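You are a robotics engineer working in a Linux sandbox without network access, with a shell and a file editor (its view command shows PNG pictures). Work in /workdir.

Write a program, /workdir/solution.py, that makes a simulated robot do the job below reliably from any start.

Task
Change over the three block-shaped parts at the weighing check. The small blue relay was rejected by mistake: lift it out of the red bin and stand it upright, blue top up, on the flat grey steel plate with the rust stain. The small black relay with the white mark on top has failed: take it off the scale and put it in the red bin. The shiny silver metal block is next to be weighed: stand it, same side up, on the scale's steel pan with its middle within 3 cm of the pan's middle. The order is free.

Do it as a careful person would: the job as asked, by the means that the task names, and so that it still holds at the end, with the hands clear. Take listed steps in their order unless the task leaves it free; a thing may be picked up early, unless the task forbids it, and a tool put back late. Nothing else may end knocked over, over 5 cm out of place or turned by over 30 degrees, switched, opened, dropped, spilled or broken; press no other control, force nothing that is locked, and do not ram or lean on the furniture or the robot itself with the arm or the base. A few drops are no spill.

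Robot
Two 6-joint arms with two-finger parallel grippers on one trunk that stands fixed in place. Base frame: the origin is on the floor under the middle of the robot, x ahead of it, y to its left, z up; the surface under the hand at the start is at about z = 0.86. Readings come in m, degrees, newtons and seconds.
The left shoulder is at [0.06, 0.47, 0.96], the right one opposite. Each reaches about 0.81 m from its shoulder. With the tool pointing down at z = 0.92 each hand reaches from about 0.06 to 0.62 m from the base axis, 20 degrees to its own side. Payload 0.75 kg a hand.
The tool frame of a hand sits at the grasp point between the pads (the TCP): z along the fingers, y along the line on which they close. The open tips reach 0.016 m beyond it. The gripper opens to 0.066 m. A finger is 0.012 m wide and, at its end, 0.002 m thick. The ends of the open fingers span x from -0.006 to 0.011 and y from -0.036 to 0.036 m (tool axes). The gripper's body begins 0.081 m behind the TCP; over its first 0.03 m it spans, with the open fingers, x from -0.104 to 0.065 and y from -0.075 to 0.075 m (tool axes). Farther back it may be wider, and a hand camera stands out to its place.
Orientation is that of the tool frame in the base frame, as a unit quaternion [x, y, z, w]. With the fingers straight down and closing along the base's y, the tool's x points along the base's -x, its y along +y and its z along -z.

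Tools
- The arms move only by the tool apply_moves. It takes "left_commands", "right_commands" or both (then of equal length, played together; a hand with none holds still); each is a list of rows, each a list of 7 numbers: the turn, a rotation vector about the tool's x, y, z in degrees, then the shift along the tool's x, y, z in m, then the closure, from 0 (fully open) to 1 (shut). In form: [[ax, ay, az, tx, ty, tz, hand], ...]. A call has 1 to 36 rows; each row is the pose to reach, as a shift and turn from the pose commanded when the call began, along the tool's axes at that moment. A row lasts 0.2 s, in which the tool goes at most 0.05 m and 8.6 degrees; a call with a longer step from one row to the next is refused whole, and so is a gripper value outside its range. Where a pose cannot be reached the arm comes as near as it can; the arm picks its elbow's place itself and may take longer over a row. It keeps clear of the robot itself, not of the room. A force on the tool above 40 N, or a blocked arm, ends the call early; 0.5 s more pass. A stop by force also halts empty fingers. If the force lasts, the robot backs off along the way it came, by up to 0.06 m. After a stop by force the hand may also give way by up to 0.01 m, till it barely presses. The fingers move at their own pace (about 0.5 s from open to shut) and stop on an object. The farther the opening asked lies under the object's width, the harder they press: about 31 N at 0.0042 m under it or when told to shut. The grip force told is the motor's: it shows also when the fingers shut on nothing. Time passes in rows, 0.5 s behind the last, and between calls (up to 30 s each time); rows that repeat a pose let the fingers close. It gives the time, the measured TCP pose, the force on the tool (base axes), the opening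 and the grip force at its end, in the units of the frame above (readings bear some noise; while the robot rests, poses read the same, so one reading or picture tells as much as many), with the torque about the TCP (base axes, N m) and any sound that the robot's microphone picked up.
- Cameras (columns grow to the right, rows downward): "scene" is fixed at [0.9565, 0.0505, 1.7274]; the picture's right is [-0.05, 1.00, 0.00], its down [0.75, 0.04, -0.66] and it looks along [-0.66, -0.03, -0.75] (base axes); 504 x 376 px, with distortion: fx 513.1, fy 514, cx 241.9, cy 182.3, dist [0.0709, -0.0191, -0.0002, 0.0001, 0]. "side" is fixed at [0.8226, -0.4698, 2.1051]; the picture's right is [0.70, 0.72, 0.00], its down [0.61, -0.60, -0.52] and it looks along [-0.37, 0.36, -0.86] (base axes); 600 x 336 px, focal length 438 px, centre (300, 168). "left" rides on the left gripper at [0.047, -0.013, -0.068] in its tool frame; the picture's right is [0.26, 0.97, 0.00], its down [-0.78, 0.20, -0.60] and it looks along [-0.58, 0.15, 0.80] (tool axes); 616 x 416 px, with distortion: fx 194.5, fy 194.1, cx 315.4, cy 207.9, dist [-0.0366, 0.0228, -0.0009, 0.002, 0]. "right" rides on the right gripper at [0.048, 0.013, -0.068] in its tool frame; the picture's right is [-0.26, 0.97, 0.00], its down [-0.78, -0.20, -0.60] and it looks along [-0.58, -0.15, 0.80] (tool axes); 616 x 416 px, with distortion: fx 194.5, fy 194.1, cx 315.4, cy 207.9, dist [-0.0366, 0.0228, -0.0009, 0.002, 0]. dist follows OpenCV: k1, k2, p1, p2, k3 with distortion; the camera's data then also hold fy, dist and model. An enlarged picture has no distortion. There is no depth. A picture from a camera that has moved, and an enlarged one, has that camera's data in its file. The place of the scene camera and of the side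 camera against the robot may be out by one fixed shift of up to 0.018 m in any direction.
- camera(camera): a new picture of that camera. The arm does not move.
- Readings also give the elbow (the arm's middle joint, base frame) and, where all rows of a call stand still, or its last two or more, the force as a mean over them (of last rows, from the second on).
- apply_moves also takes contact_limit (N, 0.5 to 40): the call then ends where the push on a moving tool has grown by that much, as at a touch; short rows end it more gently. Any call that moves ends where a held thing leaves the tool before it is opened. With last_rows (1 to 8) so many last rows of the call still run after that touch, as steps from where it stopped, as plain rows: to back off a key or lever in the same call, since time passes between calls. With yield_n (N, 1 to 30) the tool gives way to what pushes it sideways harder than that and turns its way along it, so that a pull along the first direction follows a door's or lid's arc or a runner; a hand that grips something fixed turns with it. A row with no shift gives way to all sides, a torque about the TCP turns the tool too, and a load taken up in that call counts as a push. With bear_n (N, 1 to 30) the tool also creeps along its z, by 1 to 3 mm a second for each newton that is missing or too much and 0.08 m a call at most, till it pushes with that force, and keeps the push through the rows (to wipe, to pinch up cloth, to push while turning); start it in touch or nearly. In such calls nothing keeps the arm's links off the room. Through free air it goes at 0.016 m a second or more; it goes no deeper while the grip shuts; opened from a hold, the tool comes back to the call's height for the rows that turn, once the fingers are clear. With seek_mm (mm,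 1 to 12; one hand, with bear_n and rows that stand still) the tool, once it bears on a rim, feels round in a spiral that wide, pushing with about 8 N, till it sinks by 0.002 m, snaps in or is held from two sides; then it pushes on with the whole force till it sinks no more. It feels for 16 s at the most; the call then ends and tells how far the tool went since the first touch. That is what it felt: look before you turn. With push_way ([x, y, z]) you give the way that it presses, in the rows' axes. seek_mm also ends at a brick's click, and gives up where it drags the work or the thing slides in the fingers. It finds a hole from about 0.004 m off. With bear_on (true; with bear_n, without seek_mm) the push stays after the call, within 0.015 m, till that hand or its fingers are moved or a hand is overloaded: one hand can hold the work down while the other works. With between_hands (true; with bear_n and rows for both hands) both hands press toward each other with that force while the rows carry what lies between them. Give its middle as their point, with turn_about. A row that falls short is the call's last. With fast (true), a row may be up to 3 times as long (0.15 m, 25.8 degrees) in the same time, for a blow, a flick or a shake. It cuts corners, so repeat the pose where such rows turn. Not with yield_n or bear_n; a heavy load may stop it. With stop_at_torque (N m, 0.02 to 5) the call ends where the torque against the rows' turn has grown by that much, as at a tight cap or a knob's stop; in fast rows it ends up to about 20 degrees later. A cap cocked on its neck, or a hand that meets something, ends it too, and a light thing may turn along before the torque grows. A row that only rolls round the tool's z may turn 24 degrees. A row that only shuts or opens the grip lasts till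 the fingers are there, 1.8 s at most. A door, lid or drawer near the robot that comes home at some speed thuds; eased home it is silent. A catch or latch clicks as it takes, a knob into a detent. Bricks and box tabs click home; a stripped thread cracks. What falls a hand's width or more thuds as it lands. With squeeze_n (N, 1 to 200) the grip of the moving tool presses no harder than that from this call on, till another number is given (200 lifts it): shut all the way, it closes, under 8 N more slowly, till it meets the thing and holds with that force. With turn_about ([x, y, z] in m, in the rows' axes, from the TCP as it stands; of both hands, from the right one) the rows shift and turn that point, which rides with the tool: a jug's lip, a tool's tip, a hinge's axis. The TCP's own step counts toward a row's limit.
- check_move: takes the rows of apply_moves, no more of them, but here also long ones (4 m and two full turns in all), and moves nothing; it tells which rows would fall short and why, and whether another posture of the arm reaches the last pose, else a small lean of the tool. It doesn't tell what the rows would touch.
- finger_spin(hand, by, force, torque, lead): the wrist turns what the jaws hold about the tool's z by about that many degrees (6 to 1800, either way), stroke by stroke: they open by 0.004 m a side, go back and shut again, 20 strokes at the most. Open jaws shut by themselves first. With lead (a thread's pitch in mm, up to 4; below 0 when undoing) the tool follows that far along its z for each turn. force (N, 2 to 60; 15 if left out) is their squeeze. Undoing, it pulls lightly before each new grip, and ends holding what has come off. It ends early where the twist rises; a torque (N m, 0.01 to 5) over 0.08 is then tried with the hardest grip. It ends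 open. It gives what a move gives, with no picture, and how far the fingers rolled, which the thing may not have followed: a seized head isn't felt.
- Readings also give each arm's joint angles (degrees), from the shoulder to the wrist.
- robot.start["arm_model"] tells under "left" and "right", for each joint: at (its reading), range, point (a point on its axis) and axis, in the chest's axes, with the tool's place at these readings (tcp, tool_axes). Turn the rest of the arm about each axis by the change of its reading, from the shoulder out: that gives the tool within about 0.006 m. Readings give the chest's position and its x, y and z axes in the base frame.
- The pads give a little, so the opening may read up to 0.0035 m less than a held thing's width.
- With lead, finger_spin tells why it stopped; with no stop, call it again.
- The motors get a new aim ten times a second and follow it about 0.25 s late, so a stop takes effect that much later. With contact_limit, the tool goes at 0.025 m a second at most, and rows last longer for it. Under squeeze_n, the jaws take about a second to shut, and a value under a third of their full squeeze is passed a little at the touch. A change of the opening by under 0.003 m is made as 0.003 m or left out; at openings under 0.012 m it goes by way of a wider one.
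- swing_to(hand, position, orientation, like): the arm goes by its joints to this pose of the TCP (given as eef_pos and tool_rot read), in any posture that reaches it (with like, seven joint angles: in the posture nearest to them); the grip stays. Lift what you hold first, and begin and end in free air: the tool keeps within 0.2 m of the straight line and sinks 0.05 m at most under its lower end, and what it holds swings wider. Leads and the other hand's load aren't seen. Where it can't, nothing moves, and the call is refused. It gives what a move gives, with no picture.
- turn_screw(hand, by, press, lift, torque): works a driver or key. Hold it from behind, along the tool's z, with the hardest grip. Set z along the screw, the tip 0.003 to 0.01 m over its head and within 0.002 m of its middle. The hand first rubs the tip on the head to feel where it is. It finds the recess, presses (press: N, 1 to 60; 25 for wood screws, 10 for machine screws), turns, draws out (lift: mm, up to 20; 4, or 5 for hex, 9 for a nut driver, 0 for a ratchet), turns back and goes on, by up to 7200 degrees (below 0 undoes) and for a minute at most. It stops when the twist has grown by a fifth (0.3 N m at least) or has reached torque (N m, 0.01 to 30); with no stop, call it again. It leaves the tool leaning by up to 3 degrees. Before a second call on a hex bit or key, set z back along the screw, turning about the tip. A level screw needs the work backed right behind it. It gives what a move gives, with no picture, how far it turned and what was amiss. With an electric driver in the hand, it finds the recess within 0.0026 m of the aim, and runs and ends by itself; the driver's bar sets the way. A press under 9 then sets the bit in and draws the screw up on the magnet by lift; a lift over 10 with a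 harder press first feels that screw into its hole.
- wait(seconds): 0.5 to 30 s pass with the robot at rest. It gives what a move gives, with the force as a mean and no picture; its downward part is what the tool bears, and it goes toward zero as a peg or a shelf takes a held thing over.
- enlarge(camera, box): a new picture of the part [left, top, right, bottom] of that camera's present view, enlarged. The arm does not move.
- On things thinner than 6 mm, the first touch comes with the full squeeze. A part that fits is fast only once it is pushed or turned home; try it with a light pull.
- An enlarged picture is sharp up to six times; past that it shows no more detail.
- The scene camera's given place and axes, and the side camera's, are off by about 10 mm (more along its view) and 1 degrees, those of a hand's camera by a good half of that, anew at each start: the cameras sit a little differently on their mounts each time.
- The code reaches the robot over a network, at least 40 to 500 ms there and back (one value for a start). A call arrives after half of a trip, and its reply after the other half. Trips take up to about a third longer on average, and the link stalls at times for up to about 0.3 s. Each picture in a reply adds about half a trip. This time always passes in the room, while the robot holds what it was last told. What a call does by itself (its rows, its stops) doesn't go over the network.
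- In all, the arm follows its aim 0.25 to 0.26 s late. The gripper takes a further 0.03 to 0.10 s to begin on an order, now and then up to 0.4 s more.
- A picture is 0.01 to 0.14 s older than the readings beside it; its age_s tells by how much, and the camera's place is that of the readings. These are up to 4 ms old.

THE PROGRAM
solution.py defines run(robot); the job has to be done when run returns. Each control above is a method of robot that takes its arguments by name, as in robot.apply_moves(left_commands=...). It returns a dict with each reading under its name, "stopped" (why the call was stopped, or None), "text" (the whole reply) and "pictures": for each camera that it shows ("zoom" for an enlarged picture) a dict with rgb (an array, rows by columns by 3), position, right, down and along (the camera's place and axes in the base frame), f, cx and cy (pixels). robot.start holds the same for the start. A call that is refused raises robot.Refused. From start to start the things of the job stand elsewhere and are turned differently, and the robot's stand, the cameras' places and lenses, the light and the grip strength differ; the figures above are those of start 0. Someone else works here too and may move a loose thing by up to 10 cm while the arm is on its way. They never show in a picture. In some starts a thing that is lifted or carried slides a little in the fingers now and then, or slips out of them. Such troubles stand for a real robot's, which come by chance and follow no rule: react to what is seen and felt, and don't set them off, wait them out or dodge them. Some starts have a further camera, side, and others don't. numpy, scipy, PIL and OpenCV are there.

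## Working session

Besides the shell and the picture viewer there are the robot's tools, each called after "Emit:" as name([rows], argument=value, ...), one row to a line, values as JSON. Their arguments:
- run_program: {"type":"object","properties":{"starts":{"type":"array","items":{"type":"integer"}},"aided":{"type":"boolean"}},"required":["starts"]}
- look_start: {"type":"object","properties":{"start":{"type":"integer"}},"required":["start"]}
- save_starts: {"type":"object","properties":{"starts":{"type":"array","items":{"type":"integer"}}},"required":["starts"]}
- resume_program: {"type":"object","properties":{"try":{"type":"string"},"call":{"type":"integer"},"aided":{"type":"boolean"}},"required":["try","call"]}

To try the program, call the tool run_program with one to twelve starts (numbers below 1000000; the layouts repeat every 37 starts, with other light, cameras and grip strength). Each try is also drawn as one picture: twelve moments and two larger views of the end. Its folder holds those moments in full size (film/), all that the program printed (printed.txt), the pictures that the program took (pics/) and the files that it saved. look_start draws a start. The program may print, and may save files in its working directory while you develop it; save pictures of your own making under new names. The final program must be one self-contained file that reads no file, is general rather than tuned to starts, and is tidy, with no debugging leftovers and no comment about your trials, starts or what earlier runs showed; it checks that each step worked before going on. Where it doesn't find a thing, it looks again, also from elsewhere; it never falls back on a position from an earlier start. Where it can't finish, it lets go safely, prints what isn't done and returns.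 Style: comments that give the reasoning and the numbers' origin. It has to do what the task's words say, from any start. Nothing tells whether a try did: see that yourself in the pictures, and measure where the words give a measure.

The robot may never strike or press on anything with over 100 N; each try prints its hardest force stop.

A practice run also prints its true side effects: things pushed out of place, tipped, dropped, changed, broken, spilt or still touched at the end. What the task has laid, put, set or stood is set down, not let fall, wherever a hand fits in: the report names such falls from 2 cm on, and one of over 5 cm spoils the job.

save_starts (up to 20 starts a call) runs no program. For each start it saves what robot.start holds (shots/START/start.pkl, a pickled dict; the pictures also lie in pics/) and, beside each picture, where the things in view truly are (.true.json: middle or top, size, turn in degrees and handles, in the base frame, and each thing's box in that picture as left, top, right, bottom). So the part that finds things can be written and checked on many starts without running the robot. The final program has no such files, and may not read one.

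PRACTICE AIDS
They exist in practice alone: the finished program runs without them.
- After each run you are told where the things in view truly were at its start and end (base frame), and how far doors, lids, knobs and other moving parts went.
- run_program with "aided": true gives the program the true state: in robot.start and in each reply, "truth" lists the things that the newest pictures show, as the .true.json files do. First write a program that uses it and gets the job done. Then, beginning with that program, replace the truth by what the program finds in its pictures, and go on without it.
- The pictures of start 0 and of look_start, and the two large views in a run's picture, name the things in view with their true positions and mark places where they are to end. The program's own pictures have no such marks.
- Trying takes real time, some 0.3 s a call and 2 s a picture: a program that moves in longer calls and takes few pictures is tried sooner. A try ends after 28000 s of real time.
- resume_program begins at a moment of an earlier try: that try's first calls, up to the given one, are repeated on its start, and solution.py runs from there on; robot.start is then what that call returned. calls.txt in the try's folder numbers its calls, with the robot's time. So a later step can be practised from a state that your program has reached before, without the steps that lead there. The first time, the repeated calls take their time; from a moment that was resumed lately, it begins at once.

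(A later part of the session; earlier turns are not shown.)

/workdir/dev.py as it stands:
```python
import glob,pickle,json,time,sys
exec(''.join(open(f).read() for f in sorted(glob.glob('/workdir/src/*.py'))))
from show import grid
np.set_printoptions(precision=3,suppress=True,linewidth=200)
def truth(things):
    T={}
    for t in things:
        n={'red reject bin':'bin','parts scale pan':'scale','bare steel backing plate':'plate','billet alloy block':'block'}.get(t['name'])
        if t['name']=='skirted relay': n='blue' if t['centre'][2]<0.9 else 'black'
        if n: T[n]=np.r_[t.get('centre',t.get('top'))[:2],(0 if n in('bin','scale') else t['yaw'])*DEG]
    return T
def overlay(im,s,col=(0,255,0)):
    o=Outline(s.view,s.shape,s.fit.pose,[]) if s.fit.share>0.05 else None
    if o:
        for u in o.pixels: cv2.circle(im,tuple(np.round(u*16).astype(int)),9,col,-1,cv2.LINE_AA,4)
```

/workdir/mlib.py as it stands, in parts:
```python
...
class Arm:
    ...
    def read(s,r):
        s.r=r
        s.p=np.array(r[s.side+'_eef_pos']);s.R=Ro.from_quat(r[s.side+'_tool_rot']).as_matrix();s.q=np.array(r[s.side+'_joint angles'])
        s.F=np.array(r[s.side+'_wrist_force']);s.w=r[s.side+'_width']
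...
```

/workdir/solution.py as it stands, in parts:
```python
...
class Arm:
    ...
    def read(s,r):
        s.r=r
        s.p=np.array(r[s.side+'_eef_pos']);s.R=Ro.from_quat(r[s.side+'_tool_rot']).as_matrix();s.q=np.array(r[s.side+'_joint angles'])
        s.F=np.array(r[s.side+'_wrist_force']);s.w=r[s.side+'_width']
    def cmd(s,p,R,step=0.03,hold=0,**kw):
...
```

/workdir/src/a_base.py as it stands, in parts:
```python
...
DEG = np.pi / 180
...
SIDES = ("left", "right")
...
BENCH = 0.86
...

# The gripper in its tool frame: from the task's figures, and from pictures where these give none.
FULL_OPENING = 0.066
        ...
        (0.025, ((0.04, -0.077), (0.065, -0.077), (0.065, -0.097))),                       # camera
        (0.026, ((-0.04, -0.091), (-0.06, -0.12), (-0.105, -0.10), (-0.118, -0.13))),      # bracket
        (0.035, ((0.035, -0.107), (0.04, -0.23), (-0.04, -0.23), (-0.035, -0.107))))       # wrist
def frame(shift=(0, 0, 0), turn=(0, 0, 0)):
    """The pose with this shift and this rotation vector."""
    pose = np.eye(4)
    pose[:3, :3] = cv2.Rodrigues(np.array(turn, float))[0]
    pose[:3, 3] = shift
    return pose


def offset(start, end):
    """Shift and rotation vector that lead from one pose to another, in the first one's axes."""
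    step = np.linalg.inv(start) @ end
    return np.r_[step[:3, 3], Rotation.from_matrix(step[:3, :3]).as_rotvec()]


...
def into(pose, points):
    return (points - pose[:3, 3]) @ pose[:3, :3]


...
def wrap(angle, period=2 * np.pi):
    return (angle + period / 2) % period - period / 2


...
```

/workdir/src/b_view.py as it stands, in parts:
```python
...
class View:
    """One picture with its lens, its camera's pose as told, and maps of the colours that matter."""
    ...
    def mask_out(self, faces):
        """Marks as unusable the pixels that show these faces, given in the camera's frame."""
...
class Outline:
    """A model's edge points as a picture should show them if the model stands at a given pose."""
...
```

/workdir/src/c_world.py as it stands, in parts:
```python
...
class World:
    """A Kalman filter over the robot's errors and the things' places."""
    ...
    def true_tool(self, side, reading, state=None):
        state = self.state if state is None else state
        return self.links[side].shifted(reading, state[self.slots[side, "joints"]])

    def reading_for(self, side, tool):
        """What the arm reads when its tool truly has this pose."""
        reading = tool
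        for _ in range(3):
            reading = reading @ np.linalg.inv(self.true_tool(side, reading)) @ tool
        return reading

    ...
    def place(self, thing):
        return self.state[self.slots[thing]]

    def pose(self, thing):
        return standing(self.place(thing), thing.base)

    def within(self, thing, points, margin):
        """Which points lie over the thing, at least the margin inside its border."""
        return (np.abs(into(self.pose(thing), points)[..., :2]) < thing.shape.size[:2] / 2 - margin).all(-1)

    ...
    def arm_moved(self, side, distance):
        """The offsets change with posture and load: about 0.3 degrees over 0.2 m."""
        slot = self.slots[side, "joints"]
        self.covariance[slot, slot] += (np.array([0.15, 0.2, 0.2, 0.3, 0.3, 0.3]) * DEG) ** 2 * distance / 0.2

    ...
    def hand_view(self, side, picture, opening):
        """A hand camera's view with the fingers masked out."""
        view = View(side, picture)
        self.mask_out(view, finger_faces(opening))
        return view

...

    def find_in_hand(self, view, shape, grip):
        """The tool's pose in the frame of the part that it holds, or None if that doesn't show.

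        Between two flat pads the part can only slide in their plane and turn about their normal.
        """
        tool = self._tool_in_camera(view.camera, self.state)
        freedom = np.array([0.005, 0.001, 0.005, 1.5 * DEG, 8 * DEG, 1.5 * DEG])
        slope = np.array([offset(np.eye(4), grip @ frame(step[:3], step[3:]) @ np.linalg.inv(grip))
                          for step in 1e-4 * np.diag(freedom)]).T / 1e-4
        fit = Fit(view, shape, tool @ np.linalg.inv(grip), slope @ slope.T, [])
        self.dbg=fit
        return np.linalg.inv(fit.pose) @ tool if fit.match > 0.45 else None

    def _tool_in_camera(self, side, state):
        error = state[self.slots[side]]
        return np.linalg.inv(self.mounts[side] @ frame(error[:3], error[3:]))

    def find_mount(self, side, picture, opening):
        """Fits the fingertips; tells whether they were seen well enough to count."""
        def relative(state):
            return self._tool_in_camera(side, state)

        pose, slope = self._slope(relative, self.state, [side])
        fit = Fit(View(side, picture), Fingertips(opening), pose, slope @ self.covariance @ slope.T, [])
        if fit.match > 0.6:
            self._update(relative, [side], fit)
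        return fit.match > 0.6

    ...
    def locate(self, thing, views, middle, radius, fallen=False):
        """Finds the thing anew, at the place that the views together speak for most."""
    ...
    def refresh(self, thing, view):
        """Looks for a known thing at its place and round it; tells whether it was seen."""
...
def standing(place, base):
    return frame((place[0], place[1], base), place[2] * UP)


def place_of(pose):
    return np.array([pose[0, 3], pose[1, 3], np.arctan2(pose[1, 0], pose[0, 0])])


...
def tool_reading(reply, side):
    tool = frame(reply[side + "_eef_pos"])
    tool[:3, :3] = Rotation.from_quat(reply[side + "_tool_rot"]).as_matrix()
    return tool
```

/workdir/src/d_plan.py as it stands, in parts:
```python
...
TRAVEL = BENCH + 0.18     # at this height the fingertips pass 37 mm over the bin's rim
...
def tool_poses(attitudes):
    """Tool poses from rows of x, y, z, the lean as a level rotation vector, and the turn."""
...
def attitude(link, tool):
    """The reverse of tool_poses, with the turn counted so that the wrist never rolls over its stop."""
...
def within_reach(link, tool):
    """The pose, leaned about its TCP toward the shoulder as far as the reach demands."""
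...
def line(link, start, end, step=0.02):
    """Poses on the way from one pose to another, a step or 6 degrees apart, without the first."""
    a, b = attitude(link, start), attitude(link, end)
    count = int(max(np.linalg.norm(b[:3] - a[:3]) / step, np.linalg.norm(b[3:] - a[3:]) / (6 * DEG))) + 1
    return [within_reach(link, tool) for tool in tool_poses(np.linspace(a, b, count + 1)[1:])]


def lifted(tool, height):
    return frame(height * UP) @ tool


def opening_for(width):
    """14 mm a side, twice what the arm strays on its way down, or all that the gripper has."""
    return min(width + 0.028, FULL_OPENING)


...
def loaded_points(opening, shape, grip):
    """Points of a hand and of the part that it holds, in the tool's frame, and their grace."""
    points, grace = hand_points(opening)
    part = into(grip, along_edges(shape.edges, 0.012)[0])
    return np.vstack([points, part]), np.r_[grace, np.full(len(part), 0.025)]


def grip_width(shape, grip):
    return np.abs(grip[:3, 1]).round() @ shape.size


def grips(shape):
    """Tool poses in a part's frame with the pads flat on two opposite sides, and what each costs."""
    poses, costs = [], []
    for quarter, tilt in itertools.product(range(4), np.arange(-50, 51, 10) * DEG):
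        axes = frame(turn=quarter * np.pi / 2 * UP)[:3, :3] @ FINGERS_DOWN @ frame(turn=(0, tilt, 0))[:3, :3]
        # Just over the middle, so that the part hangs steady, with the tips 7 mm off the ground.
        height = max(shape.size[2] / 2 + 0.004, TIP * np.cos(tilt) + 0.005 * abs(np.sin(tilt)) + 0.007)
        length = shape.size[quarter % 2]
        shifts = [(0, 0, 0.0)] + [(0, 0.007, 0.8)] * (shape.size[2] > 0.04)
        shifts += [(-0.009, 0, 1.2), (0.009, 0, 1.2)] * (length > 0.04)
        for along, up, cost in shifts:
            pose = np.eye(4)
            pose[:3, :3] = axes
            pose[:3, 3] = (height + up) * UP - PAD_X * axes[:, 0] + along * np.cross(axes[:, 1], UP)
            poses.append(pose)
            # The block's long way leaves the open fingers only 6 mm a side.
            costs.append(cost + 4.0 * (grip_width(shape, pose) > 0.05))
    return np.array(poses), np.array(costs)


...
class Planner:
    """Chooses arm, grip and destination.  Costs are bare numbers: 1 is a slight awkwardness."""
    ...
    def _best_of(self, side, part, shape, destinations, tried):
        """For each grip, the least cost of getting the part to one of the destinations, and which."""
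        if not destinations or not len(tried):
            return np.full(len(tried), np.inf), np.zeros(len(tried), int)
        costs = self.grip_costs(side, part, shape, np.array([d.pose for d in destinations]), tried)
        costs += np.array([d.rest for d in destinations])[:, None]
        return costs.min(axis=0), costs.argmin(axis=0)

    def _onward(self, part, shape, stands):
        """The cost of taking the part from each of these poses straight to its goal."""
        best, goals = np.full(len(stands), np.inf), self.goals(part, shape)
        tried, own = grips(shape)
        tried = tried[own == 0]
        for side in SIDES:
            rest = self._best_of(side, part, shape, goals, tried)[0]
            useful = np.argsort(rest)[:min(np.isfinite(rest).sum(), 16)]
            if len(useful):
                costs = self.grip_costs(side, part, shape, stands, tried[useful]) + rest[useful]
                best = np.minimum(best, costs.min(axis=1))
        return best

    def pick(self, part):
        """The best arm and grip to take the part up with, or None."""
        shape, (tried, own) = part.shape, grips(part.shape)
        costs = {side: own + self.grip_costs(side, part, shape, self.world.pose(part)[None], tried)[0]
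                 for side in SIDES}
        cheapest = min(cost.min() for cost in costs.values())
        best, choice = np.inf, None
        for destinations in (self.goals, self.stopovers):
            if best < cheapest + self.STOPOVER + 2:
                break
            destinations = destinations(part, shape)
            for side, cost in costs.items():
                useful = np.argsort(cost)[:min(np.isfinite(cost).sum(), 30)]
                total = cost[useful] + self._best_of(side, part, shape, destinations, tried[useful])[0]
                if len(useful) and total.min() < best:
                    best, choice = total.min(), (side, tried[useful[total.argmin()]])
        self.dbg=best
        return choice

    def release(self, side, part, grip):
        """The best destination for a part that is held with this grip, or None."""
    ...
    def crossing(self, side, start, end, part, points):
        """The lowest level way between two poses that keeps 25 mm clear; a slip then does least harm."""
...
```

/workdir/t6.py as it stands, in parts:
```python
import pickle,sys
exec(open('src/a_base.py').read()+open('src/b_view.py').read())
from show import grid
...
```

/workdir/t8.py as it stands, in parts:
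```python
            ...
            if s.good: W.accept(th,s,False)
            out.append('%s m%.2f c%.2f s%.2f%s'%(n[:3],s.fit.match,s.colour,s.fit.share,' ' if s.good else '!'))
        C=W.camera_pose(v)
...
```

```bash
cd /workdir && python3 - <<'E'
s=open('src/d_plan.py').read()
s=s.replace('''        shifts = [(0, 0, 0.0)] + [(0, 0.007, 0.8)] * (shape.size[2] > 0.04)
        shifts += [(-0.009, 0, 1.2), (0.009, 0, 1.2)] * (length > 0.04)
''','''        shifts = [(0, 0, 0.0)]
        if shape.size[2] > 0.04:
            shifts += [(0, 0.007, 0.8)]
        if shape.size[quarter % 2] > 0.04:
            shifts += [(-0.009, 0, 1.2), (0.009, 0, 1.2)]
''').replace("        length = shape.size[quarter % 2]\n","")
open('src/d_plan.py','w').write(s)
E
export OMP_NUM_THREADS=1 OPENBLAS_NUM_THREADS=1; python3 t13.py 0 3 4 11 > v/o1 2>&1 & python3 t13.py 12 15 17 19 > v/o2 2>&1; wait; cat v/o1 v/o2 | tr -s ' '
```

```text
0 blu [6.9 w27 t 0 h27 l yaw -90 st0.523 c7 -> 0.26,0.35 yaw 0 st0.274 c27] 0s
0 bla [7.4 w27 t-20 h28 r yaw -13 st0.427 c26 -> 0.26,0.12 yaw 90 st0.574 c26] [2.2 w27 t 0 h34 l yaw -90 st0.429 c34 -> 0.46,0.14 yaw -90 st0.538 c16] 2s
0 blo [4.0 w43 t 10 h34 r yaw 198 st0.547 c12 -> 0.45,-0.16 yaw -45 st0.531 c33] 0s
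3 blu [8.8 w27 t 0 h27 l yaw 90 st0.586 c7 -> 0.30,0.17 yaw -75 st0.409 c27] 0s
3 bla [8.0 w27 t-10 h27 r yaw 41 st0.393 c26 -> 0.26,0.03 yaw 120 st0.536 c26] [4.0 w27 t 0 h34 l yaw -60 st0.506 c34 -> 0.46,0.06 yaw 90 st0.587 c16] 1s
3 blo [4.8 w54 t-20 h28 r yaw 16 st0.485 c21 -> 0.45,-0.26 yaw -15 st0.427 c26] 0s
4 blu [6.9 w27 t 0 h27 l yaw -90 st0.493 c7 -> 0.29,0.35 yaw -0 st0.298 c27] 0s
4 bla [6.8 w27 t-20 h28 r yaw 75 st0.488 c26 -> 0.26,0.09 yaw 90 st0.547 c21] [2.2 w27 t 0 h34 l yaw -90 st0.454 c34 -> 0.46,0.19 yaw -90 st0.509 c16] 2s
4 blo [2.7 w43 t-30 h28 r yaw 77 st0.585 c26 -> 0.45,-0.11 yaw -0 st0.485 c26] 0s
11 blu [6.9 w27 t 0 h27 l yaw -90 st0.523 c7 -> 0.33,0.34 yaw 0 st0.333 c27] 0s
11 bla [6.2 w27 t 0 h27 r yaw 51 st0.441 c27 -> 0.26,0.03 yaw 90 st0.558 c27] [2.2 w27 t 0 h34 l yaw -90 st0.506 c32 -> 0.46,0.14 yaw -90 st0.538 c16] 2s
11 blo [7.2 w43 t 40 h25 l yaw-226 st0.285 c16 -> 0.26,0.06 yaw 90 st0.356 c27] [0.3 w43 t-10 h27 r yaw 90 st0.553 c26 -> 0.45,-0.16 yaw -30 st0.514 c26] 1s
12 blu [6.9 w27 t 0 h27 l yaw -90 st0.534 c7 -> 0.34,0.41 yaw 0 st0.322 c27] 0s
12 bla [6.9 w27 t-20 h28 l yaw -81 st0.556 c26 -> 0.31,0.09 yaw -90 st0.421 c26] [2.2 w27 t 0 h34 l yaw -90 st0.479 c34 -> 0.51,0.19 yaw -90 st0.549 c16] 2s
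12 blo [9.4 w54 t-20 h28 l yaw -16 st0.331 c26 -> 0.41,-0.03 yaw -60 st0.572 c26] [0.7 w43 t-20 h28 r yaw 30 st0.531 c26 -> 0.49,-0.11 yaw 15 st0.532 c26] 0s
15 blu [6.9 w27 t 0 h27 l yaw -90 st0.534 c7 -> 0.32,0.31 yaw 15 st0.339 c27] 0s
15 bla [8.5 w27 t-20 h28 r yaw 39 st0.411 c26 -> 0.39,0.00 yaw 30 st0.541 c26] [4.3 w27 t-10 h27 l yaw -60 st0.570 c26 -> 0.51,0.18 yaw -90 st0.534 c12] 1s
15 blo [5.2 w43 t-10 h27 l yaw -4 st0.424 c26 -> 0.31,0.12 yaw -90 st0.426 c26] [2.0 w43 t-30 h28 r yaw 90 st0.563 c19 -> 0.49,-0.11 yaw -0 st0.516 c26] 0s
17 blu [6.9 w27 t 0 h27 l yaw -90 st0.493 c7 -> 0.33,0.38 yaw -0 st0.316 c27] 0s
17 bla [7.5 w27 t-10 h27 r yaw 77 st0.540 c26 -> 0.34,0.00 yaw 30 st0.548 c26] [3.0 w27 t 0 h34 l yaw 30 st0.577 c34 -> 0.46,0.19 yaw -90 st0.509 c16] 2s
17 blo [2.1 w43 t-20 h28 r yaw 99 st0.579 c18 -> 0.45,-0.11 yaw 90 st0.512 c26] 0s
19 blu [7.1 w27 t 0 h27 l yaw -90 st0.555 c7 -> 0.36,0.32 yaw 0 st0.368 c27] 0s
19 bla [6.5 w27 t 0 h27 r yaw 17 st0.492 c27 -> 0.26,0.00 yaw 60 st0.531 c26] [2.7 w27 t 0 h34 l yaw -30 st0.532 c29 -> 0.46,0.09 yaw -90 st0.570 c16] 2s
19 blo [4.9 w54 t-20 h28 r yaw 91 st0.514 c20 -> 0.45,-0.21 yaw -0 st0.444 c26] 0s
```

```bash
cd /workdir && python3 - <<'E'
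s=open('src/d_plan.py').read()
s=s.replace('''    for quarter, tilt in itertools.product(range(4), np.arange(-50, 51, 10) * DEG):''','''    tilts = np.array([-50, -40, -30, -20, -10, -5, 0, 5, 10, 20, 30, 40, 50]) * DEG
    for quarter, tilt in itertools.product(range(4), tilts):''')
a=s.index("        shifts = [(0, 0, 0.0)]");b=s.index("            pose = np.eye(4)")
s=s[:a]+'''        # Where room is short, the pads may sit higher or a sixth of the side off its middle.
        aside = shape.size[quarter % 2] / 6
        for along, up in itertools.product((0, -aside, aside), (0, 0.006) if shape.size[2] > 0.04 else (0,)):
'''+s[b:]
s=s.replace("costs.append(cost + 4.0 * (grip_width(shape, pose) > 0.05))","costs.append(1.0 * (along != 0) + 0.8 * (up != 0) + 4.0 * (grip_width(shape, pose) > 0.05))")
s=s.replace('''        tried = tried[own == 0]
''','''        tried, own = tried[own < 1], own[own < 1]
''').replace("            rest = self._best_of(side, part, shape, goals, tried)[0]\n","            rest = own + self._best_of(side, part, shape, goals, tried)[0]\n")
s=s.replace("min(np.isfinite(cost).sum(), 30)","min(np.isfinite(cost).sum(), 40)")
open('src/d_plan.py','w').write(s)
s=open('src/a_base.py').read()
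s=s.replace("((-0.04, -0.091), (-0.06, -0.12), (-0.105, -0.10), (-0.118, -0.13))),      # bracket","((-0.04, -0.091), (-0.048, -0.118), (-0.068, -0.118), (-0.105, -0.10),\n                 (-0.118, -0.13))),                                                        # bracket")
open('src/a_base.py','w').write(s)
E
cat > src/e_arm.py <<'E'


# ------------------------------------------------------------------------------------ moving

class Mishap(Exception):
    """A step did not work out.  The job goes on from whatever the state then is."""


class Arm:
    """One arm, steered by where its tool truly is.

    Friction leaves the tool up to 15 mm short of its command.  So each call is aimed beyond its
    target by the lag that the last one left, and a pose is settled in a few such calls.
    """

    def __init__(self, robot, world, side):
        self.robot, self.world, self.side, self.link = robot, world, side, world.links[side]
        self.command = self.reading = tool_reading(robot.start, side)
        self.opening = robot.start[side + "_width"]
        self.closure = float(np.clip(1 - self.opening / FULL_OPENING, 0, 1))
        self.part = self.grip = None        # what it holds, and the tool's pose in that part's frame
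        self.mount_known = False

    @property
    def tool(self):
        return self.world.true_tool(self.side, self.reading)

    def _play(self, aims, **options):
        """Runs through these commanded poses; tells why it was stopped, if it was."""
        steps = [offset(self.command, aim) for aim in aims]
        rows = [[*(step[3:] / DEG).tolist(), *step[:3].tolist(), self.closure] for step in steps]
        reply = self.robot.apply_moves(**{self.side + "_commands": rows}, **options)
        before, self.reading = self.reading, tool_reading(reply, self.side)
        self.opening = reply[self.side + "_width"]
        self.command = self.reading if reply["stopped"] else aims[-1]
        way = offset(before, self.reading)
        self.world.arm_moved(self.side, np.linalg.norm(way[:3]) + 0.15 * np.linalg.norm(way[3:]))
        return reply["stopped"]

    def _aims(self, tools):
        """The commands for these true poses, with the lag added and no step too long for a row."""
        lag = self.command[:3, 3] - self.reading[:3, 3]
        twist = Rotation.from_matrix(self.command[:3, :3] @ self.reading[:3, :3].T).as_rotvec()
        # More lag than friction explains means that something is in the way: don't push harder.
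        lag *= min(1, 0.03 / (np.linalg.norm(lag) + 1e-9))
        twist *= min(1, 6 * DEG / (np.linalg.norm(twist) + 1e-9))
        aims = [self.command]
        for tool in tools:
            reading = self.world.reading_for(self.side, tool)
            aim = frame(reading[:3, 3] + lag, twist) @ frame(-reading[:3, 3]) @ reading
            last, step = aims[-1], offset(aims[-1], aim)
            count = int(max(np.linalg.norm(step[:3]) / 0.045, np.linalg.norm(step[3:]) / (8 * DEG))) + 1
            aims += [last @ frame(step[:3] * k / count, step[3:] * k / count) for k in range(1, count + 1)]
        return aims[1:]

    def follow(self, tools, stride):
        """Goes through the poses, taking the lag anew after every stride of them."""
        for first in range(0, len(tools), stride):
            stopped = self._play(self._aims(tools[first:first + stride]))
            if self.part and self.opening < grip_width(self.part.shape, self.grip) - 0.008:
                raise Mishap(f"the {self.part.name} has slipped out")
            if stopped:
                raise Mishap(f"the {self.side} arm was stopped: {stopped}")

    def settle(self, tool, tolerance):
        """Corrects until the TCP, and the hand 0.08 m behind it, are that near the pose."""
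        tool = within_reach(self.link, tool)
        for _ in range(6):
            error = offset(self.tool, tool)
            if max(np.linalg.norm(error[:3]), 0.08 * np.linalg.norm(error[3:])) < tolerance:
                break
            self.follow([tool], 1)

    def go(self, tool, tolerance, step=0.02, stride=10):
        self.follow(line(self.link, self.tool, tool, step), stride)
        self.settle(tool, tolerance)

    def creep(self, tool, tolerance):
        """A careful move among things: 0.05 m a second, corrected every 30 mm."""
        self.go(tool, tolerance, 0.01, 3)

    def rise(self, height):
        """Straight up to a height; nothing on the bench overhangs, so that is always free."""
        if self.tool[2, 3] < height - 0.005:
            self.follow(line(self.link, self.tool, lifted(self.tool, height - self.tool[2, 3]), 0.015), 3)

    def travel(self, tool):
        """Over the top of everything to above the pose."""
        self.rise(TRAVEL)
        above = lifted(tool, max(TRAVEL - tool[2, 3], 0))
        self.go(above, 0.008, 0.02 if self.part else 0.035)

    def set_fingers(self, opening):
        self.closure = float(1 - opening / FULL_OPENING)
        self._play([self.command] * 2)

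    def touch_down(self, tool):
        """Lowers the held part onto what it is to stand on; the pose is where that should happen."""
        self.creep(lifted(tool, 0.012), 0.002)
        self.dbg=[]
        for depth in np.arange(-0.006, 0.0121, 0.003):
            before = self.tool[2, 3]
            target = lifted(tool, -depth)
            stopped = self._play(self._aims([target]))
            sunk = before - self.tool[2, 3]
            self.dbg.append((depth,sunk))
            if stopped or (depth > -0.004 and sunk < 0.4 * (before - target[2, 3])):
                return

    def look(self):
        """A view from the hand's camera, with fingers and load masked out."""
        if not self.mount_known and not self.part:
            # This part of the picture holds both open fingertips.
            zoom = self.robot.enlarge(camera=self.side, box=[200, 100, 430, 255])["pictures"]["zoom"]
            self.mount_known = self.world.find_mount(self.side, zoom, self.opening)
        picture = self.robot.camera(camera=self.side)["pictures"][self.side]
        view = self.world.hand_view(self.side, picture, self.opening)
        if self.part:
            grip = self.world.find_in_hand(view, self.part.shape, self.grip)
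            self.grip = self.grip if grip is None else grip
            self.world.mask_out(view, into(self.grip, self.part.shape.faces))
        return view
E
cat > src/f_job.py <<'E'


# ----------------------------------------------------------------------------------- the job

class Job:
    """Works toward the goal one step at a time, each chosen from what is known by then."""

    STEPS = 45            # an undisturbed job takes about a dozen
    HOVER = 0.065         # over the grip pose: the fingertips then clear the part by 25 mm

    def __init__(self, robot):
        self.robot, self.world = robot, World(robot.start)
        self.planner = Planner(self.world)
        self.arms = {side: Arm(robot, self.world, side) for side in SIDES}
        self.placed = set()       # parts that were set down by hand and seen standing afterwards
        self.fallen = set()       # parts that may have tumbled since they were last seen
        self.failures = {thing: 0 for thing in self.world.things}

    # Looking.

    def fixed_views(self):
        return [View(name, self.robot.camera(camera=name)["pictures"][name]) for name in self.world.fixed_cameras]

    def look(self, arm):
        """Takes a picture by hand, and lets the large things in it correct the arm's pose."""
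        view = arm.look()
        for thing in self.world.fixtures:
            if thing.known:
                self.world.refresh(thing, view)
        return view

    def lookout(self, arm, x, y, turn=0.0):
        """A view from 0.27 m over the bench, which takes in about half of the work place."""
        arm.travel(tool_poses([x, y, BENCH + 0.27, 0, 0, turn])[0])
        return self.look(arm)

    def park(self, arm):
        """Takes the hand up and out to its own side, clear of the other arm's work."""
        x, y, _ = arm.link.shoulder
        rest = tool_poses([x + 0.24, 0.9 * y, BENCH + 0.29, 0, 0, 0])[0]
        if np.linalg.norm(arm.tool[:3, 3] - rest[:3, 3]) > 0.05:
            arm.travel(rest)

    def survey(self, wanted, round_=0):
        """Finds the wanted things with all cameras; each further round looks from elsewhere."""
        world, left, right = self.world, self.arms["left"], self.arms["right"]
        x, y_left, y_right, turn = ((0.31, 0.20, -0.15, 0), (0.40, 0.12, -0.24, 0), (0.26, 0.34, -0.02, 0),
                                    (0.38, 0.32, -0.08, -50 * DEG), (0.30, 0.06, -0.32, 50 * DEG))[round_ % 5]
        # The hand that makes room goes first.
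        moves = sorted([(left, y_left), (right, y_right)], key=lambda move: -abs(move[1]))
        for arm, y in moves:
            arm.travel(tool_poses([x, y, BENCH + 0.27, 0, 0, turn])[0])
        fixed, middle = self.fixed_views(), (0.43, 0.0)
        for thing in (world.bin, world.scale):
            if not thing.known:
                for view in fixed:
                    if world.locate(thing, [view], middle, 0.58):
                        break
        for view in fixed:
            for thing in (world.bin, world.scale):
                if thing.known:
                    world.refresh(thing, view)
        views = [self.look(arm) for arm in self.arms.values()] + fixed
        for thing in wanted:
            if thing in (world.bin, world.scale) and thing.known:
                continue
            if world.locate(thing, views, middle, 0.58, thing in self.fallen):
                self.fallen.discard(thing)
            elif thing in world.parts and round_ > 0:
                self.fallen.add(thing)
        return views

    # Handling.

    def take(self, part, side, grip):
        arm, world = self.arms[side], self.world
        planned, width = world.pose(part), grip_width(part.shape, grip)
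        for other in self.arms.values():
            if other is not arm:
                self.park(other)
        arm.travel(planned @ grip)
        arm.set_fingers(opening_for(width))
        for height, tolerance in ((self.HOVER, 0.004), (0.0, 0.0025)):
            arm.creep(lifted(planned @ grip, height), tolerance)
            view = self.look(arm)
            if not world.refresh(part, view):
                self.lose(part, False)
                raise Mishap(f"the {part.name} is not where it was")
            planned = self.follow_part(part, planned)
            arm.settle(lifted(planned @ grip, height), tolerance)
        self.placed.discard(part)
        held = np.linalg.inv(planned) @ arm.tool
        arm.set_fingers(0.0)
        if abs(arm.opening - width) > 0.006:
            arm.set_fingers(opening_for(width))
            self.lose(part, True)
            raise Mishap(f"the fingers missed the {part.name}")
        # Closing pads centre the part and square it up.
        error = offset(grip, held)
        arm.part, arm.grip = part, grip @ frame((error[0], 0, error[2]), (0, error[4], 0))
        part.known = False

    def follow_part(self, part, planned):
        """The part's new pose, turned as near as can be to the planned one, if that is close."""
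        change = self.world.place(part) - place_of(planned)
        change[2] = wrap(change[2], part.shape.period)
        if np.hypot(*change[:2]) > 0.02 or abs(change[2]) > 15 * DEG:
            raise Mishap(f"the {part.name} has been moved")
        return standing(place_of(planned) + change, part.base)

    def lose(self, part, fallen):
        part.known = False
        self.placed.discard(part)
        if fallen:
            self.fallen.add(part)

    def deliver(self, arm):
        part, world = arm.part, self.world
        destination = self.planner.release(arm.side, part, arm.grip)
        if destination is None:
            raise Mishap(f"there is no place for the {part.name}")
        opening = opening_for(grip_width(part.shape, arm.grip))
        points, _ = loaded_points(arm.opening, part.shape, arm.grip)
        hover = lifted(destination.pose @ arm.grip, 0.035)
        way = self.planner.crossing(arm.side, arm.tool, hover, part, points)
        arm.rise(way[0][2, 3])
        arm.settle(way[0], 0.005)
        arm.follow(way[1:], 6)
        arm.settle(way[-1], 0.005)
        arm.creep(hover, 0.004)
        self.look(arm)
        arm.touch_down(destination.pose @ arm.grip)
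        stand = arm.tool @ np.linalg.inv(arm.grip) @ np.linalg.inv(destination.pose) @ destination.stand
        arm.part = None
        arm.set_fingers(opening)
        world.put(part, destination.shape, destination.stand[2, 3], place_of(stand))
        arm.rise(arm.tool[2, 3] + self.HOVER)
        if not world.refresh(part, self.look(arm)):
            self.lose(part, True)
            raise Mishap(f"the {part.name} is not standing where it was set down")
        self.placed.add(part)

    # The course of the job.

    def done(self, part):
        world = self.world
        if not (part.known and part in self.placed):
            return False
        middle = world.pose(part)[:3, 3]
        if part is world.black:
            return part.base == BIN_FLOOR
        if part is world.blue:
            return part.shape.upright and part.base == PLATE_TOP and world.within(world.plate, middle, 0.018)
        off_middle = np.linalg.norm(world.place(part)[:2] - world.place(world.scale)[:2])
        return part.shape.upright and part.base == PAN_TOP and off_middle < 0.02

    def step(self):
        """Does the next thing that is due; tells whether the job is finished."""
        world = self.world
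        for arm in self.arms.values():
            if arm.part and arm.opening < grip_width(arm.part.shape, arm.grip) - 0.008:
                self.lose(arm.part, True)
                arm.part = None
                arm.rise(TRAVEL)
                arm.set_fingers(FULL_OPENING)
            if arm.part:
                self.deliver(arm)
                return False
        missing = [thing for thing in world.things if not thing.known]
        if missing:
            self.survey(missing, max(self.failures[thing] for thing in missing))
            for thing in missing:
                self.failures[thing] = 0 if thing.known else self.failures[thing] + 1
            return False
        for part in world.parts:
            if not self.done(part):
                choice = self.planner.pick(part)
                if choice:
                    self.take(part, *choice)
                    return False
        return True

    def work(self):
        for _ in range(self.STEPS):
            try:
                if self.step():
                    break
            except Mishap as mishap:
                print(f"{mishap}; trying again")
        for arm in self.arms.values():
            self.park(arm)
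        for part in self.world.parts:
            if not self.done(part):
                print(f"Not done: the {part.name} is not in its place.")


def run(robot):
    Job(robot).work()
E
cat > hooks.py <<'E'


# ---- dev hooks (not part of the final program)
import pickle, time
np.set_printoptions(precision=1,suppress=True,linewidth=200)
LOG=[];OUT=open('trace.txt','w');CALL=[0];TRUTH={}
def tr(*a): print('%3d'%CALL[0],*a,file=OUT,flush=True)
class Spy:
    def __init__(s,r): s.r=r;s.start=r.start;s.t=0
    def __getattr__(s,n):
        f=getattr(s.r,n)
        def g(**k):
            r=f(**k);CALL[0]+=1;s.last=r
            if r.get('stopped'): tr('STOPPED',r['stopped'],'|',r['text'][:300].replace('\n',' '))
            if 'sound' in r['text'].lower() or 'heard' in r['text'].lower(): tr('SOUND',[l for l in r['text'].split('\n') if 'sound' in l.lower() or 'heard' in l.lower()])
            LOG.append((CALL[0],n,k,{a:b for a,b in r.items() if a!='pictures'},{a:{c:(cv2.imencode('.png',d)[1] if c=='rgb' else d) for c,d in b.items()} for a,b in (r.get('pictures') or {}).items()}))
            return r
        return g
def hook(cls,name,after=None,before=None):
    f=getattr(cls,name)
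    def g(s,*a,**k):
        if before: before(s,*a,**k)
        r=f(s,*a,**k)
        if after: after(s,r,*a,**k)
        return r
    setattr(cls,name,g)
def pl(W,th): p=W.place(th);return '(%.0f,%.0f,%.0f) z%.0f%s'%(p[0]*1000,p[1]*1000,wrap(p[2])/DEG,th.base*1000,'' if th.shape.upright else ' LYING')
OVER=[]
def draw(view,shape,pose,col):
    if not hasattr(view,'im'): view.im=(view.rgb*255).astype('uint8');view.call=CALL[0];OVER.append([CALL[0],view.im])
    try:
        for u in Outline(view,shape,pose,[]).pixels: cv2.circle(view.im,tuple(np.round(u*16).astype(int)),11,col,-1,cv2.LINE_AA,4)
    except Exception: pass
hook(World,'accept',lambda W,r,th,s,afresh:(draw(s.view,s.shape,s.fit.pose,(0,255,0)),afresh and tr('  afresh',th.name,s.view.camera,'%.2f'%s.score,pl(W,th))))
LAST={}
hook(World,'check',lambda W,s,v,th:(LAST.__setitem__(th,s),s.good or draw(v,s.shape,s.fit.pose,(255,0,255))))
def _rf(W,r,th,v):
    s=LAST[th]
    if th in W.parts or (not r and s.weight>0.3): tr('  refresh',th.name,v.camera,r,'m%.2f c%.2f s%.2f'%(s.fit.match,s.colour,s.fit.share),pl(W,th))
hook(World,'refresh',_rf)
hook(World,'locate',lambda W,r,th,*a,**k:tr(' locate',th.name,r,pl(W,th),[(float(e),tuple((p*100).astype(int).tolist())) for e,p in sorted(W.dbg,key=lambda a:-a[0])]))
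hook(World,'find_mount',lambda W,r,side,*a:tr(' mount',side,r,W.state[W.slots[side]][:3]*1000))
def _ih(W,r,v,shape,grip):
    draw(v,shape,W.dbg.pose,(0,255,255));e=offset(grip,np.linalg.inv(W.dbg.pose)@W._tool_in_camera(v.camera,W.state))
    tr('  in hand m%.2f s%.2f'%(W.dbg.match,W.dbg.share),e[:3]*1000,e[3:]/DEG)
hook(World,'find_in_hand',_ih)
hook(Job,'take',None,lambda J,p,side,g:tr('TAKE',p.name,side,pl(J.world,p),'w%.0f tilt%.0f h%.0f yaw%.0f cost%.1f'%(grip_width(p.shape,g)*1000,np.arcsin(g[2,0])/DEG,g[2,3]*1000,attitude(J.world.links[side],J.world.pose(p)@g)[5]/DEG,J.planner.dbg)))
hook(Planner,'release',lambda P,d,side,p,g:tr('DELIVER',p.name,side,d and ((d.stand[:3,3]*1000).round(),round(attitude(P.world.links[side],d.pose@g)[5]/DEG),round(d.rest,1))))
hook(Job,'survey',None,lambda J,w,*a:tr('SURVEY',[t.name for t in w],a))
def _st(A,r,tool,tol):
    e=offset(A.tool,within_reach(A.link,tool));n=CALL[0]-A.c0
    if tol<0.0045 or n>3: tr('   settle n%d'%n,A.tool[:3,:3]@e[:3]*1000,e[3:]/DEG,'lag',(A.command-A.reading)[:3,3]*1000)
hook(Arm,'settle',_st,lambda A,*a:setattr(A,'c0',CALL[0]))
hook(Arm,'set_fingers',lambda A,r,o:tr('  fingers %.0f -> %.1f'%(o*1000,A.opening*1000),A.robot.last.get(A.side+'_grasp_force')))
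hook(Arm,'touch_down',lambda A,r,t:tr('  touch',[(round(a*1000),round(float(b)*1000,1)) for a,b in A.dbg],'dz %.1f'%((A.tool[2,3]-t[2,3])*1000),'Fz',[l[3][A.side+'_wrist_force'][2] for l in LOG[-len(A.dbg)-1:]]))
_init=Mishap.__init__
Mishap.__init__=lambda s,m:(tr('MISHAP',m),_init(s,m))[1]
def run(robot):
    t0=time.process_time();J=Job(Spy(robot))
    try: J.work()
    finally:
        W=J.world;tr('END cpu %.0f'%(time.process_time()-t0),'sim',[l[3]['time_s'] for l in LOG if 'time_s' in l[3]][-1],*[t.name[:5]+pl(W,t) for t in W.things])
        tr('offsets',*[W.state[W.slots[s,'joints']]/DEG for s in SIDES])
        pickle.dump((robot.start,LOG,[(c,cv2.imencode('.jpg',i,[1,92])[1]) for c,i in OVER]),open('log.pkl','wb'))
E
cat > build.py <<'E'
import glob,sys,re
s=''.join(open(f).read() for f in sorted(glob.glob('/workdir/src/*.py')))
if len(sys.argv)>1 and sys.argv[1]=='final':
    s=''.join(l for l in s.splitlines(True) if 'self.dbg' not in l)
else:
    s+=open('/workdir/hooks.py').read()
    for f in sys.argv[1:]: s+=open(f).read()
compile(s,'solution.py','exec');open('/workdir/solution.py','w').write(s);print(len(s.splitlines()),'lines')
E
python3 build.py; export OMP_NUM_THREADS=1; python3 t13.py 3 19 | tr -s ' '
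```

```text
1531 lines
3 blu [4.4 w27 t 5 h33 l yaw 90 st0.575 c13 -> 0.30,0.17 yaw -75 st0.426 c31] 0s
3 bla [6.1 w27 t -5 h27 r yaw 41 st0.410 c27 -> 0.26,0.03 yaw 120 st0.546 c27] [3.1 w27 t 5 h27 l yaw -60 st0.521 c27 -> 0.46,0.05 yaw 90 st0.580 c14] 2s
3 blo [4.8 w54 t-20 h28 r yaw 16 st0.485 c21 -> 0.45,-0.26 yaw -15 st0.427 c26] 0s
19 blu [3.5 w27 t 5 h33 l yaw 90 st0.541 c13 -> 0.36,0.32 yaw -90 st0.377 c26] 0s
19 bla [4.9 w27 t 0 h27 r yaw 17 st0.492 c27 -> 0.26,0.00 yaw 60 st0.531 c26] [1.9 w27 t 0 h27 l yaw -30 st0.530 c25 -> 0.46,0.09 yaw -90 st0.569 c15] 3s
19 blo [4.9 w54 t-20 h28 r yaw 91 st0.514 c20 -> 0.45,-0.21 yaw -0 st0.444 c26] 0s
```

Emit:
run_program(starts=[0], aided=true)

```text
start 0: the program ran to its end; ended at 288 s after 203 calls; force stops 0; side effects: none; picture: runs/006_start0/film.png
truly, at the start (base frame, m): skirted relay middle [0.45, 0.15, 0.887], turned -90.0 degrees; bare steel backing plate middle [0.262, 0.349, 0.865], turned -89.0 degrees; skirted relay middle [0.361, -0.171, 0.933], turned -13.0 degrees; red reject bin middle [0.49, 0.15, 0.922], turned -90.0 degrees; billet alloy block middle [0.293, 0.035, 0.883], turned -72.0 degrees; parts scale pan top [0.445, -0.16, 0.91], turned 180.0 degrees; scale power key middle [0.265, -0.22, 0.894], slid to -0.0 (shut 0.0, open 0.002); parts scale middle [0.41, -0.16, 0.885], turned 180.0 degrees; scale tare key middle [0.265, -0.27, 0.894], slid to -0.0 (shut 0.0, open 0.002)
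truly, at the end (base frame, m): skirted relay middle [0.263, 0.349, 0.893], turned -90.0 degrees; bare steel backing plate middle [0.262, 0.349, 0.865], turned -89.0 degrees; skirted relay middle [0.457, 0.131, 0.878], turned -90.0 degrees; red reject bin middle [0.49, 0.15, 0.922], turned -90.0 degrees; billet alloy block middle [0.442, -0.168, 0.933], turned 2.0 degrees; parts scale pan top [0.445, -0.16, 0.91], turned 180.0 degrees; scale tare key middle [0.265, -0.27, 0.894], slid to -0.0 (shut 0.0, open 0.002); scale power key middle [0.265, -0.22, 0.894], slid to -0.0 (shut 0.0, open 0.002); wire brush middle [0.3, 0.65, 0.88], turned -90.0 degrees; parts scale middle [0.41, -0.16, 0.885], turned 180.0 degrees; sponge middle [0.535, 0.56, 0.876]; degreaser spray bottle middle [0.535, 0.72, 0.995], turned -90.0 degrees
truly, parts that move: scale power key slides from 0 (shut) to 2 (open) mm: -0 at the start, -0 to -0 on the way, -0 at the end; scale tare key slides from 0 (shut) to 2 (open) mm: -0 at the start, -0 to -0 on the way, -0 at the end; degreaser spray bottle trigger turns from 0 (shut) to 20 (open) degrees: -0 at the start, -0 to -0 on the way, -0 at the end
the black relay has been moved; trying again
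the black relay has been moved; trying again
the black relay is not where it was; trying again
```

```bash
cd /workdir && cut -c1-260 runs/006_start0/trace.txt
```

```text
  0 SURVEY ['red bin', 'scale', 'steel plate', 'blue relay', 'black relay', 'silver block'] (0,)
  5   afresh red bin scene 0.70 (483,145,0) z860
  5  locate red bin True (483,145,0) z860 [(0.25, (49, 15))]
  5   afresh scale scene 0.89 (445,-165,0) z860
  5  locate scale True (445,-165,0) z860 [(0.54, (44, -16)), (0.04, (38, 38))]
  5   afresh red bin side 0.88 (476,163,-0) z860
  5   afresh scale side 0.89 (439,-149,0) z860
  6  mount left True [-2.3  2.2 -1.2]
  7   afresh red bin left 0.95 (490,141,-2) z860
  7   afresh scale left 0.47 (435,-164,-2) z860
  8  mount right True [-4.9  3.1 -7.2]
  9   afresh red bin right 0.52 (505,134,-3) z860
  9   afresh scale right 0.84 (438,-170,-2) z860
  9   afresh steel plate left 0.77 (271,347,-91) z860
  9  locate steel plate True (267,346,-89) z860 [(1.34, (27, 35)), (1.33, (26, 34)), (0.27, (25, 36))]
  9   afresh blue relay side 0.61 (455,150,7) z864
  9  locate blue relay True (454,150,1) z864 [(0.38, (46, 15)), (0.38, (45, 15)), (0.37, (45, 15)), (0.37, (45, 15)), (0.37, (45, 15)), (0.26, (46, 15))]
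  9   afresh black relay scene 0.87 (365,-172,-4) z910
  9  locate black relay True (358,-174,-9) z910 [(0.29, (35, -18)), (0.29, (35, -18)), (0.29, (37, -17)), (0.28, (37, -17)), (-0.2, (38, -17))]
  9   afresh silver block scene 0.64 (291,34,-71) z860
  9  locate silver block True (291,33,-74) z860 [(0.42, (28, 3)), (0.42, (28, 3)), (0.42, (28, 3)), (0.42, (28, 3)), (0.25, (28, 5)), (-0.09, (31, 28))]
  9 TAKE blue relay left (449,146,0) z864 w27 tilt5 h27 yaw-90 cost2.6
 13   fingers 55 -> 54.9 0.2
 16    settle n0 [-0.3 -0.1 -2.1] [0.3 0.3 0. ] lag [-1.8  1.  11.8]
 17   refresh blue relay left True m0.88 c1.00 s1.00 (448,150,0) z864
 18    settle n1 [-0.6 -1.2  0.9] [ 0. -0. -0.] lag [-2.5 -0.2 12.8]
 21    settle n0 [ 0.4  0.3 -1.4] [0.1 0.2 0. ] lag [-1.9  1.4 -8.7]
 22   refresh blue relay left True m0.84 c0.93 s0.91 (449,150,1) z864
 22    settle n0 [ 0.5  0.3 -0.4] [ 0.1  0.2 -0.4] lag [-1.9  1.4 -8.7]
 23   fingers 0 -> 27.0 31.2
 23 DELIVER blue relay left (array([263., 348., 870.]), -90, 0.0)
 36    settle n0 [ 0.2  0.4 -0.7] [ 0.1  0.1 -0.1] lag [ 0.4  0.5 -5.3]
 37   in hand m0.91 s0.54 [-0.2 -0.   3.4] [-0.  -0.4  0.2]
 38    settle n0 [-1.1  0.8 -0. ] [ 0.  -0.5  0.3] lag [-0.8  1.3 -5.4]
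 42   touch [(-6, 6.4), (-3, 2.9), (0, 2.2), (3, 0.2)] dz 0.3 Fz [7.8, 6.9, 7.3, 12.6, 27.3]
 43   fingers 55 -> 54.9 0.1
 46   refresh steel plate left False m0.69 c0.04 s0.74 (262,346,-89) z860
 46   refresh blue relay left True m0.87 c1.00 s1.00 (263,349,-0) z870
 46 TAKE black relay right (358,-173,-10) z910 w27 tilt-20 h28 yaw80 cost6.0
 53   fingers 55 -> 54.9 0.0
 55    settle n0 [-0.3 -0.1  0.4] [-0.1  0.3  0.1] lag [-1.3  1.9 -6.8]
 56   refresh steel plate right False m0.42 c1.00 s0.36 (263,347,-89) z860
 56   afresh black relay right 0.82 (442,-170,-16) z910
 56   refresh black relay right True m0.00 c0.00 s1.00 (442,-170,-16) z910
 56 MISHAP the black relay has been moved
 56 TAKE black relay right (442,-170,-16) z910 w27 tilt-20 h28 yaw-16 cost6.0
 60   fingers 55 -> 54.9 0.1
 62    settle n0 [-0.2 -1.2 -0.2] [0.3 0.3 0.2] lag [-0.6 -1.4 -7.7]
 63   refresh black relay right True m0.89 c1.00 s1.00 (441,-171,-16) z910
 63    settle n0 [ 1.  -2.6  0.9] [ 0.1 -0.2  0.1] lag [-0.6 -1.4 -7.7]
 66    settle n0 [-1.3  0.  -0.4] [-0.2 -0.  -0.1] lag [-0.1 -2.3 -8. ]
 67   refresh black relay right True m0.74 c0.86 s1.00 (441,-171,-15) z910
 67    settle n0 [-0.6 -0.2  0.2] [-0.4 -0.1 -0.4] lag [-0.1 -2.3 -8. ]
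 68   fingers 0 -> 27.0 31.3
 68 DELIVER black relay right (array([263., 120., 860.]), 90, np.float64(4.7))
 77    settle n0 [-0.2 -0.8 -0.9] [ 0.1  0.1 -0.1] lag [-2.6  0.5 -7.2]
 78   in hand m0.90 s0.54 [ 0.8 -0.   0.9] [ 0.  -1.2 -0.1]
 78   refresh steel plate right False m0.41 c0.33 s0.38 (263,347,-89) z860
 85    settle n6 [-0.5  0.8  0.2] [ 0.   0.1 -0. ] lag [-0.7  2.1 20.8]
 87   touch [(-6, 0.3), (-3, 1.3)] dz 10.1 Fz [0.2, 1.2, 2.4]
 88   fingers 55 -> 54.9 0.1
 91   refresh steel plate right False m0.47 c0.41 s1.00 (262,346,-89) z860
 91   afresh black relay right 0.82 (266,135,93) z860
 91   refresh black relay right True m0.82 c0.75 s1.00 (266,135,93) z860
 91 TAKE black relay left (266,135,93) z860 w27 tilt0 h27 yaw3 cost1.7
 97   fingers 55 -> 54.9 0.1
100    settle n0 [-0.9  0.5 -0.3] [-0.   0.3  0.1] lag [-1.7  0.5 -7.2]
101   refresh steel plate left False m0.74 c0.16 s0.50 (263,346,-89) z860
101   afresh black relay left 0.55 (209,141,-1) z860
101   refresh black relay left True m0.42 c1.00 s1.00 (209,141,-1) z860
101 MISHAP the black relay has been moved
101 TAKE black relay left (209,141,-1) z860 w27 tilt0 h27 yaw-91 cost1.7
106   fingers 55 -> 54.9 0.1
109    settle n0 [ 1.4 -0.7 -0.1] [-0.   0.3 -0.1] lag [ 0.1 -0.1 -6.6]
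110   refresh black relay left False m0.35 c1.00 s1.00 (210,141,-1) z860
110 MISHAP the black relay is not where it was
110 SURVEY ['black relay'] (0,)
119   refresh steel plate left False m0.82 c0.18 s1.00 (262,346,-89) z860
120   afresh black relay scene 0.47 (279,147,1) z860
120  locate black relay True (269,147,4) z860 [(0.19, (28, 15)), (0.17, (27, 14)), (0.17, (27, 13)), (0.16, (27, 14)), (0.15, (27, 15)), (0.07, (28, 13)), (-0.33, (26, 1))]
120 TAKE black relay left (269,147,4) z860 w27 tilt0 h27 yaw-86 cost1.5
125   fingers 55 -> 54.9 0.1
128    settle n0 [0.5 0.1 1.1] [0.3 0.  0. ] lag [-0.8  0.6 -5.9]
129   refresh black relay left True m0.60 c0.81 s1.00 (269,148,3) z860
132    settle n3 [ 0.8 -0.7  3.2] [-0.3 -0.7 -0.4] lag [1.4 1.9 6.5]
135    settle n0 [-0.3 -0.6  0.3] [0.  0.1 0.1] lag [-1.1  1.9 -6.5]
136   refresh black relay left True m0.71 c0.85 s0.96 (269,148,3) z860
136    settle n0 [-1.4  0.3 -1.6] [0.1 0.2 0.4] lag [-1.1  1.9 -6.5]
137   fingers 0 -> 25.8 31.5
137 DELIVER black relay left (array([463., 137., 864.]), -90, 0.2)
146    settle n0 [-0.1 -0.3 -1. ] [0.1 0.1 0. ] lag [ 0.7  1.6 -2.3]
147   in hand m0.91 s0.45 [ 2.1 -0.2 -1.7] [ 0.2  0.5 -0.2]
149    settle n1 [-0.2 -0.5  0. ] [0.1 0.  0. ] lag [-0.1  2.4 -6. ]
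154   touch [(-6, 5.1), (-3, 4.6), (0, 1.7), (3, 3.7), (6, 1.0)] dz -4.2 Fz [5.9, 6.1, 5.5, 5.4, 5.4, 10.0]
155   fingers 55 -> 54.9 0.1
158   refresh scale left False m0.33 c1.00 s0.32 (445,-162,-1) z860
158   refresh black relay left True m0.70 c0.75 s1.00 (462,135,-1) z864
158 TAKE silver block right (293,35,-74) z860 w43 tilt-10 h33 yaw16 cost3.8
166   fingers 66 -> 66.0 0.0
169    settle n0 [0.6 0.2 0.7] [0.1 0.2 0.2] lag [ 0.6 -0.7 14. ]
170   refresh silver block right True m0.60 c1.00 s1.00 (294,35,-74) z860
171    settle n1 [ 1.2  0.3 -3.7] [ 0.1  0.3 -0.3] lag [ 1.7 -0.4 10.3]
175    settle n1 [-1.  -0.8 -0. ] [0.1 0.3 0. ] lag [ -1.4  -1.7 -11.9]
176   afresh silver block right 0.86 (300,36,-75) z860
176   refresh silver block right True m0.86 c1.00 s0.99 (300,36,-75) z860
179    settle n3 [-0.6 -0.4  1.1] [-0.2 -0.1 -0.3] lag [ 8.4 -4.6 -4.6]
180   fingers 0 -> 40.8 30.8
180 DELIVER silver block right (array([ 445., -162.,  910.]), 90, 0)
189    settle n2 [-0.2  0.1 -2.3] [-0.6  0.2 -0.1] lag [-1.1  0.9  3.9]
190   in hand m0.69 s0.69 [-3.6  0.9 -0.5] [ 0.2 10.1 -0.4]
192    settle n1 [ 0.7 -0.1  0.5] [ 0.2 -0.  -0.1] lag [ 2.   1.8 -0.2]
196   touch [(-6, 2.1), (-3, 7.0), (0, 3.5), (3, 0.4)] dz -1.5 Fz [-7.0, 0.9, 2.9, 3.2, 5.2]
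197   fingers 66 -> 66.0 0.1
200   afresh silver block right 0.86 (443,-169,1) z910
200   refresh silver block right True m0.86 c0.97 s1.00 (443,-169,1) z910
203 END cpu 20 sim 287.6 red b(493,148,-1) z860 scale(445,-161,-1) z860 steel(264,348,-89) z860 blue (266,349,0) z870 black(463,135,-1) z864 silve(443,-169,1) z910
203 offsets [ 0.6  0.8 -0.7 -0.5 -0.3 -1.1] [-0.8  0.3 -0.8  1.2  1.1 -3. ]
```

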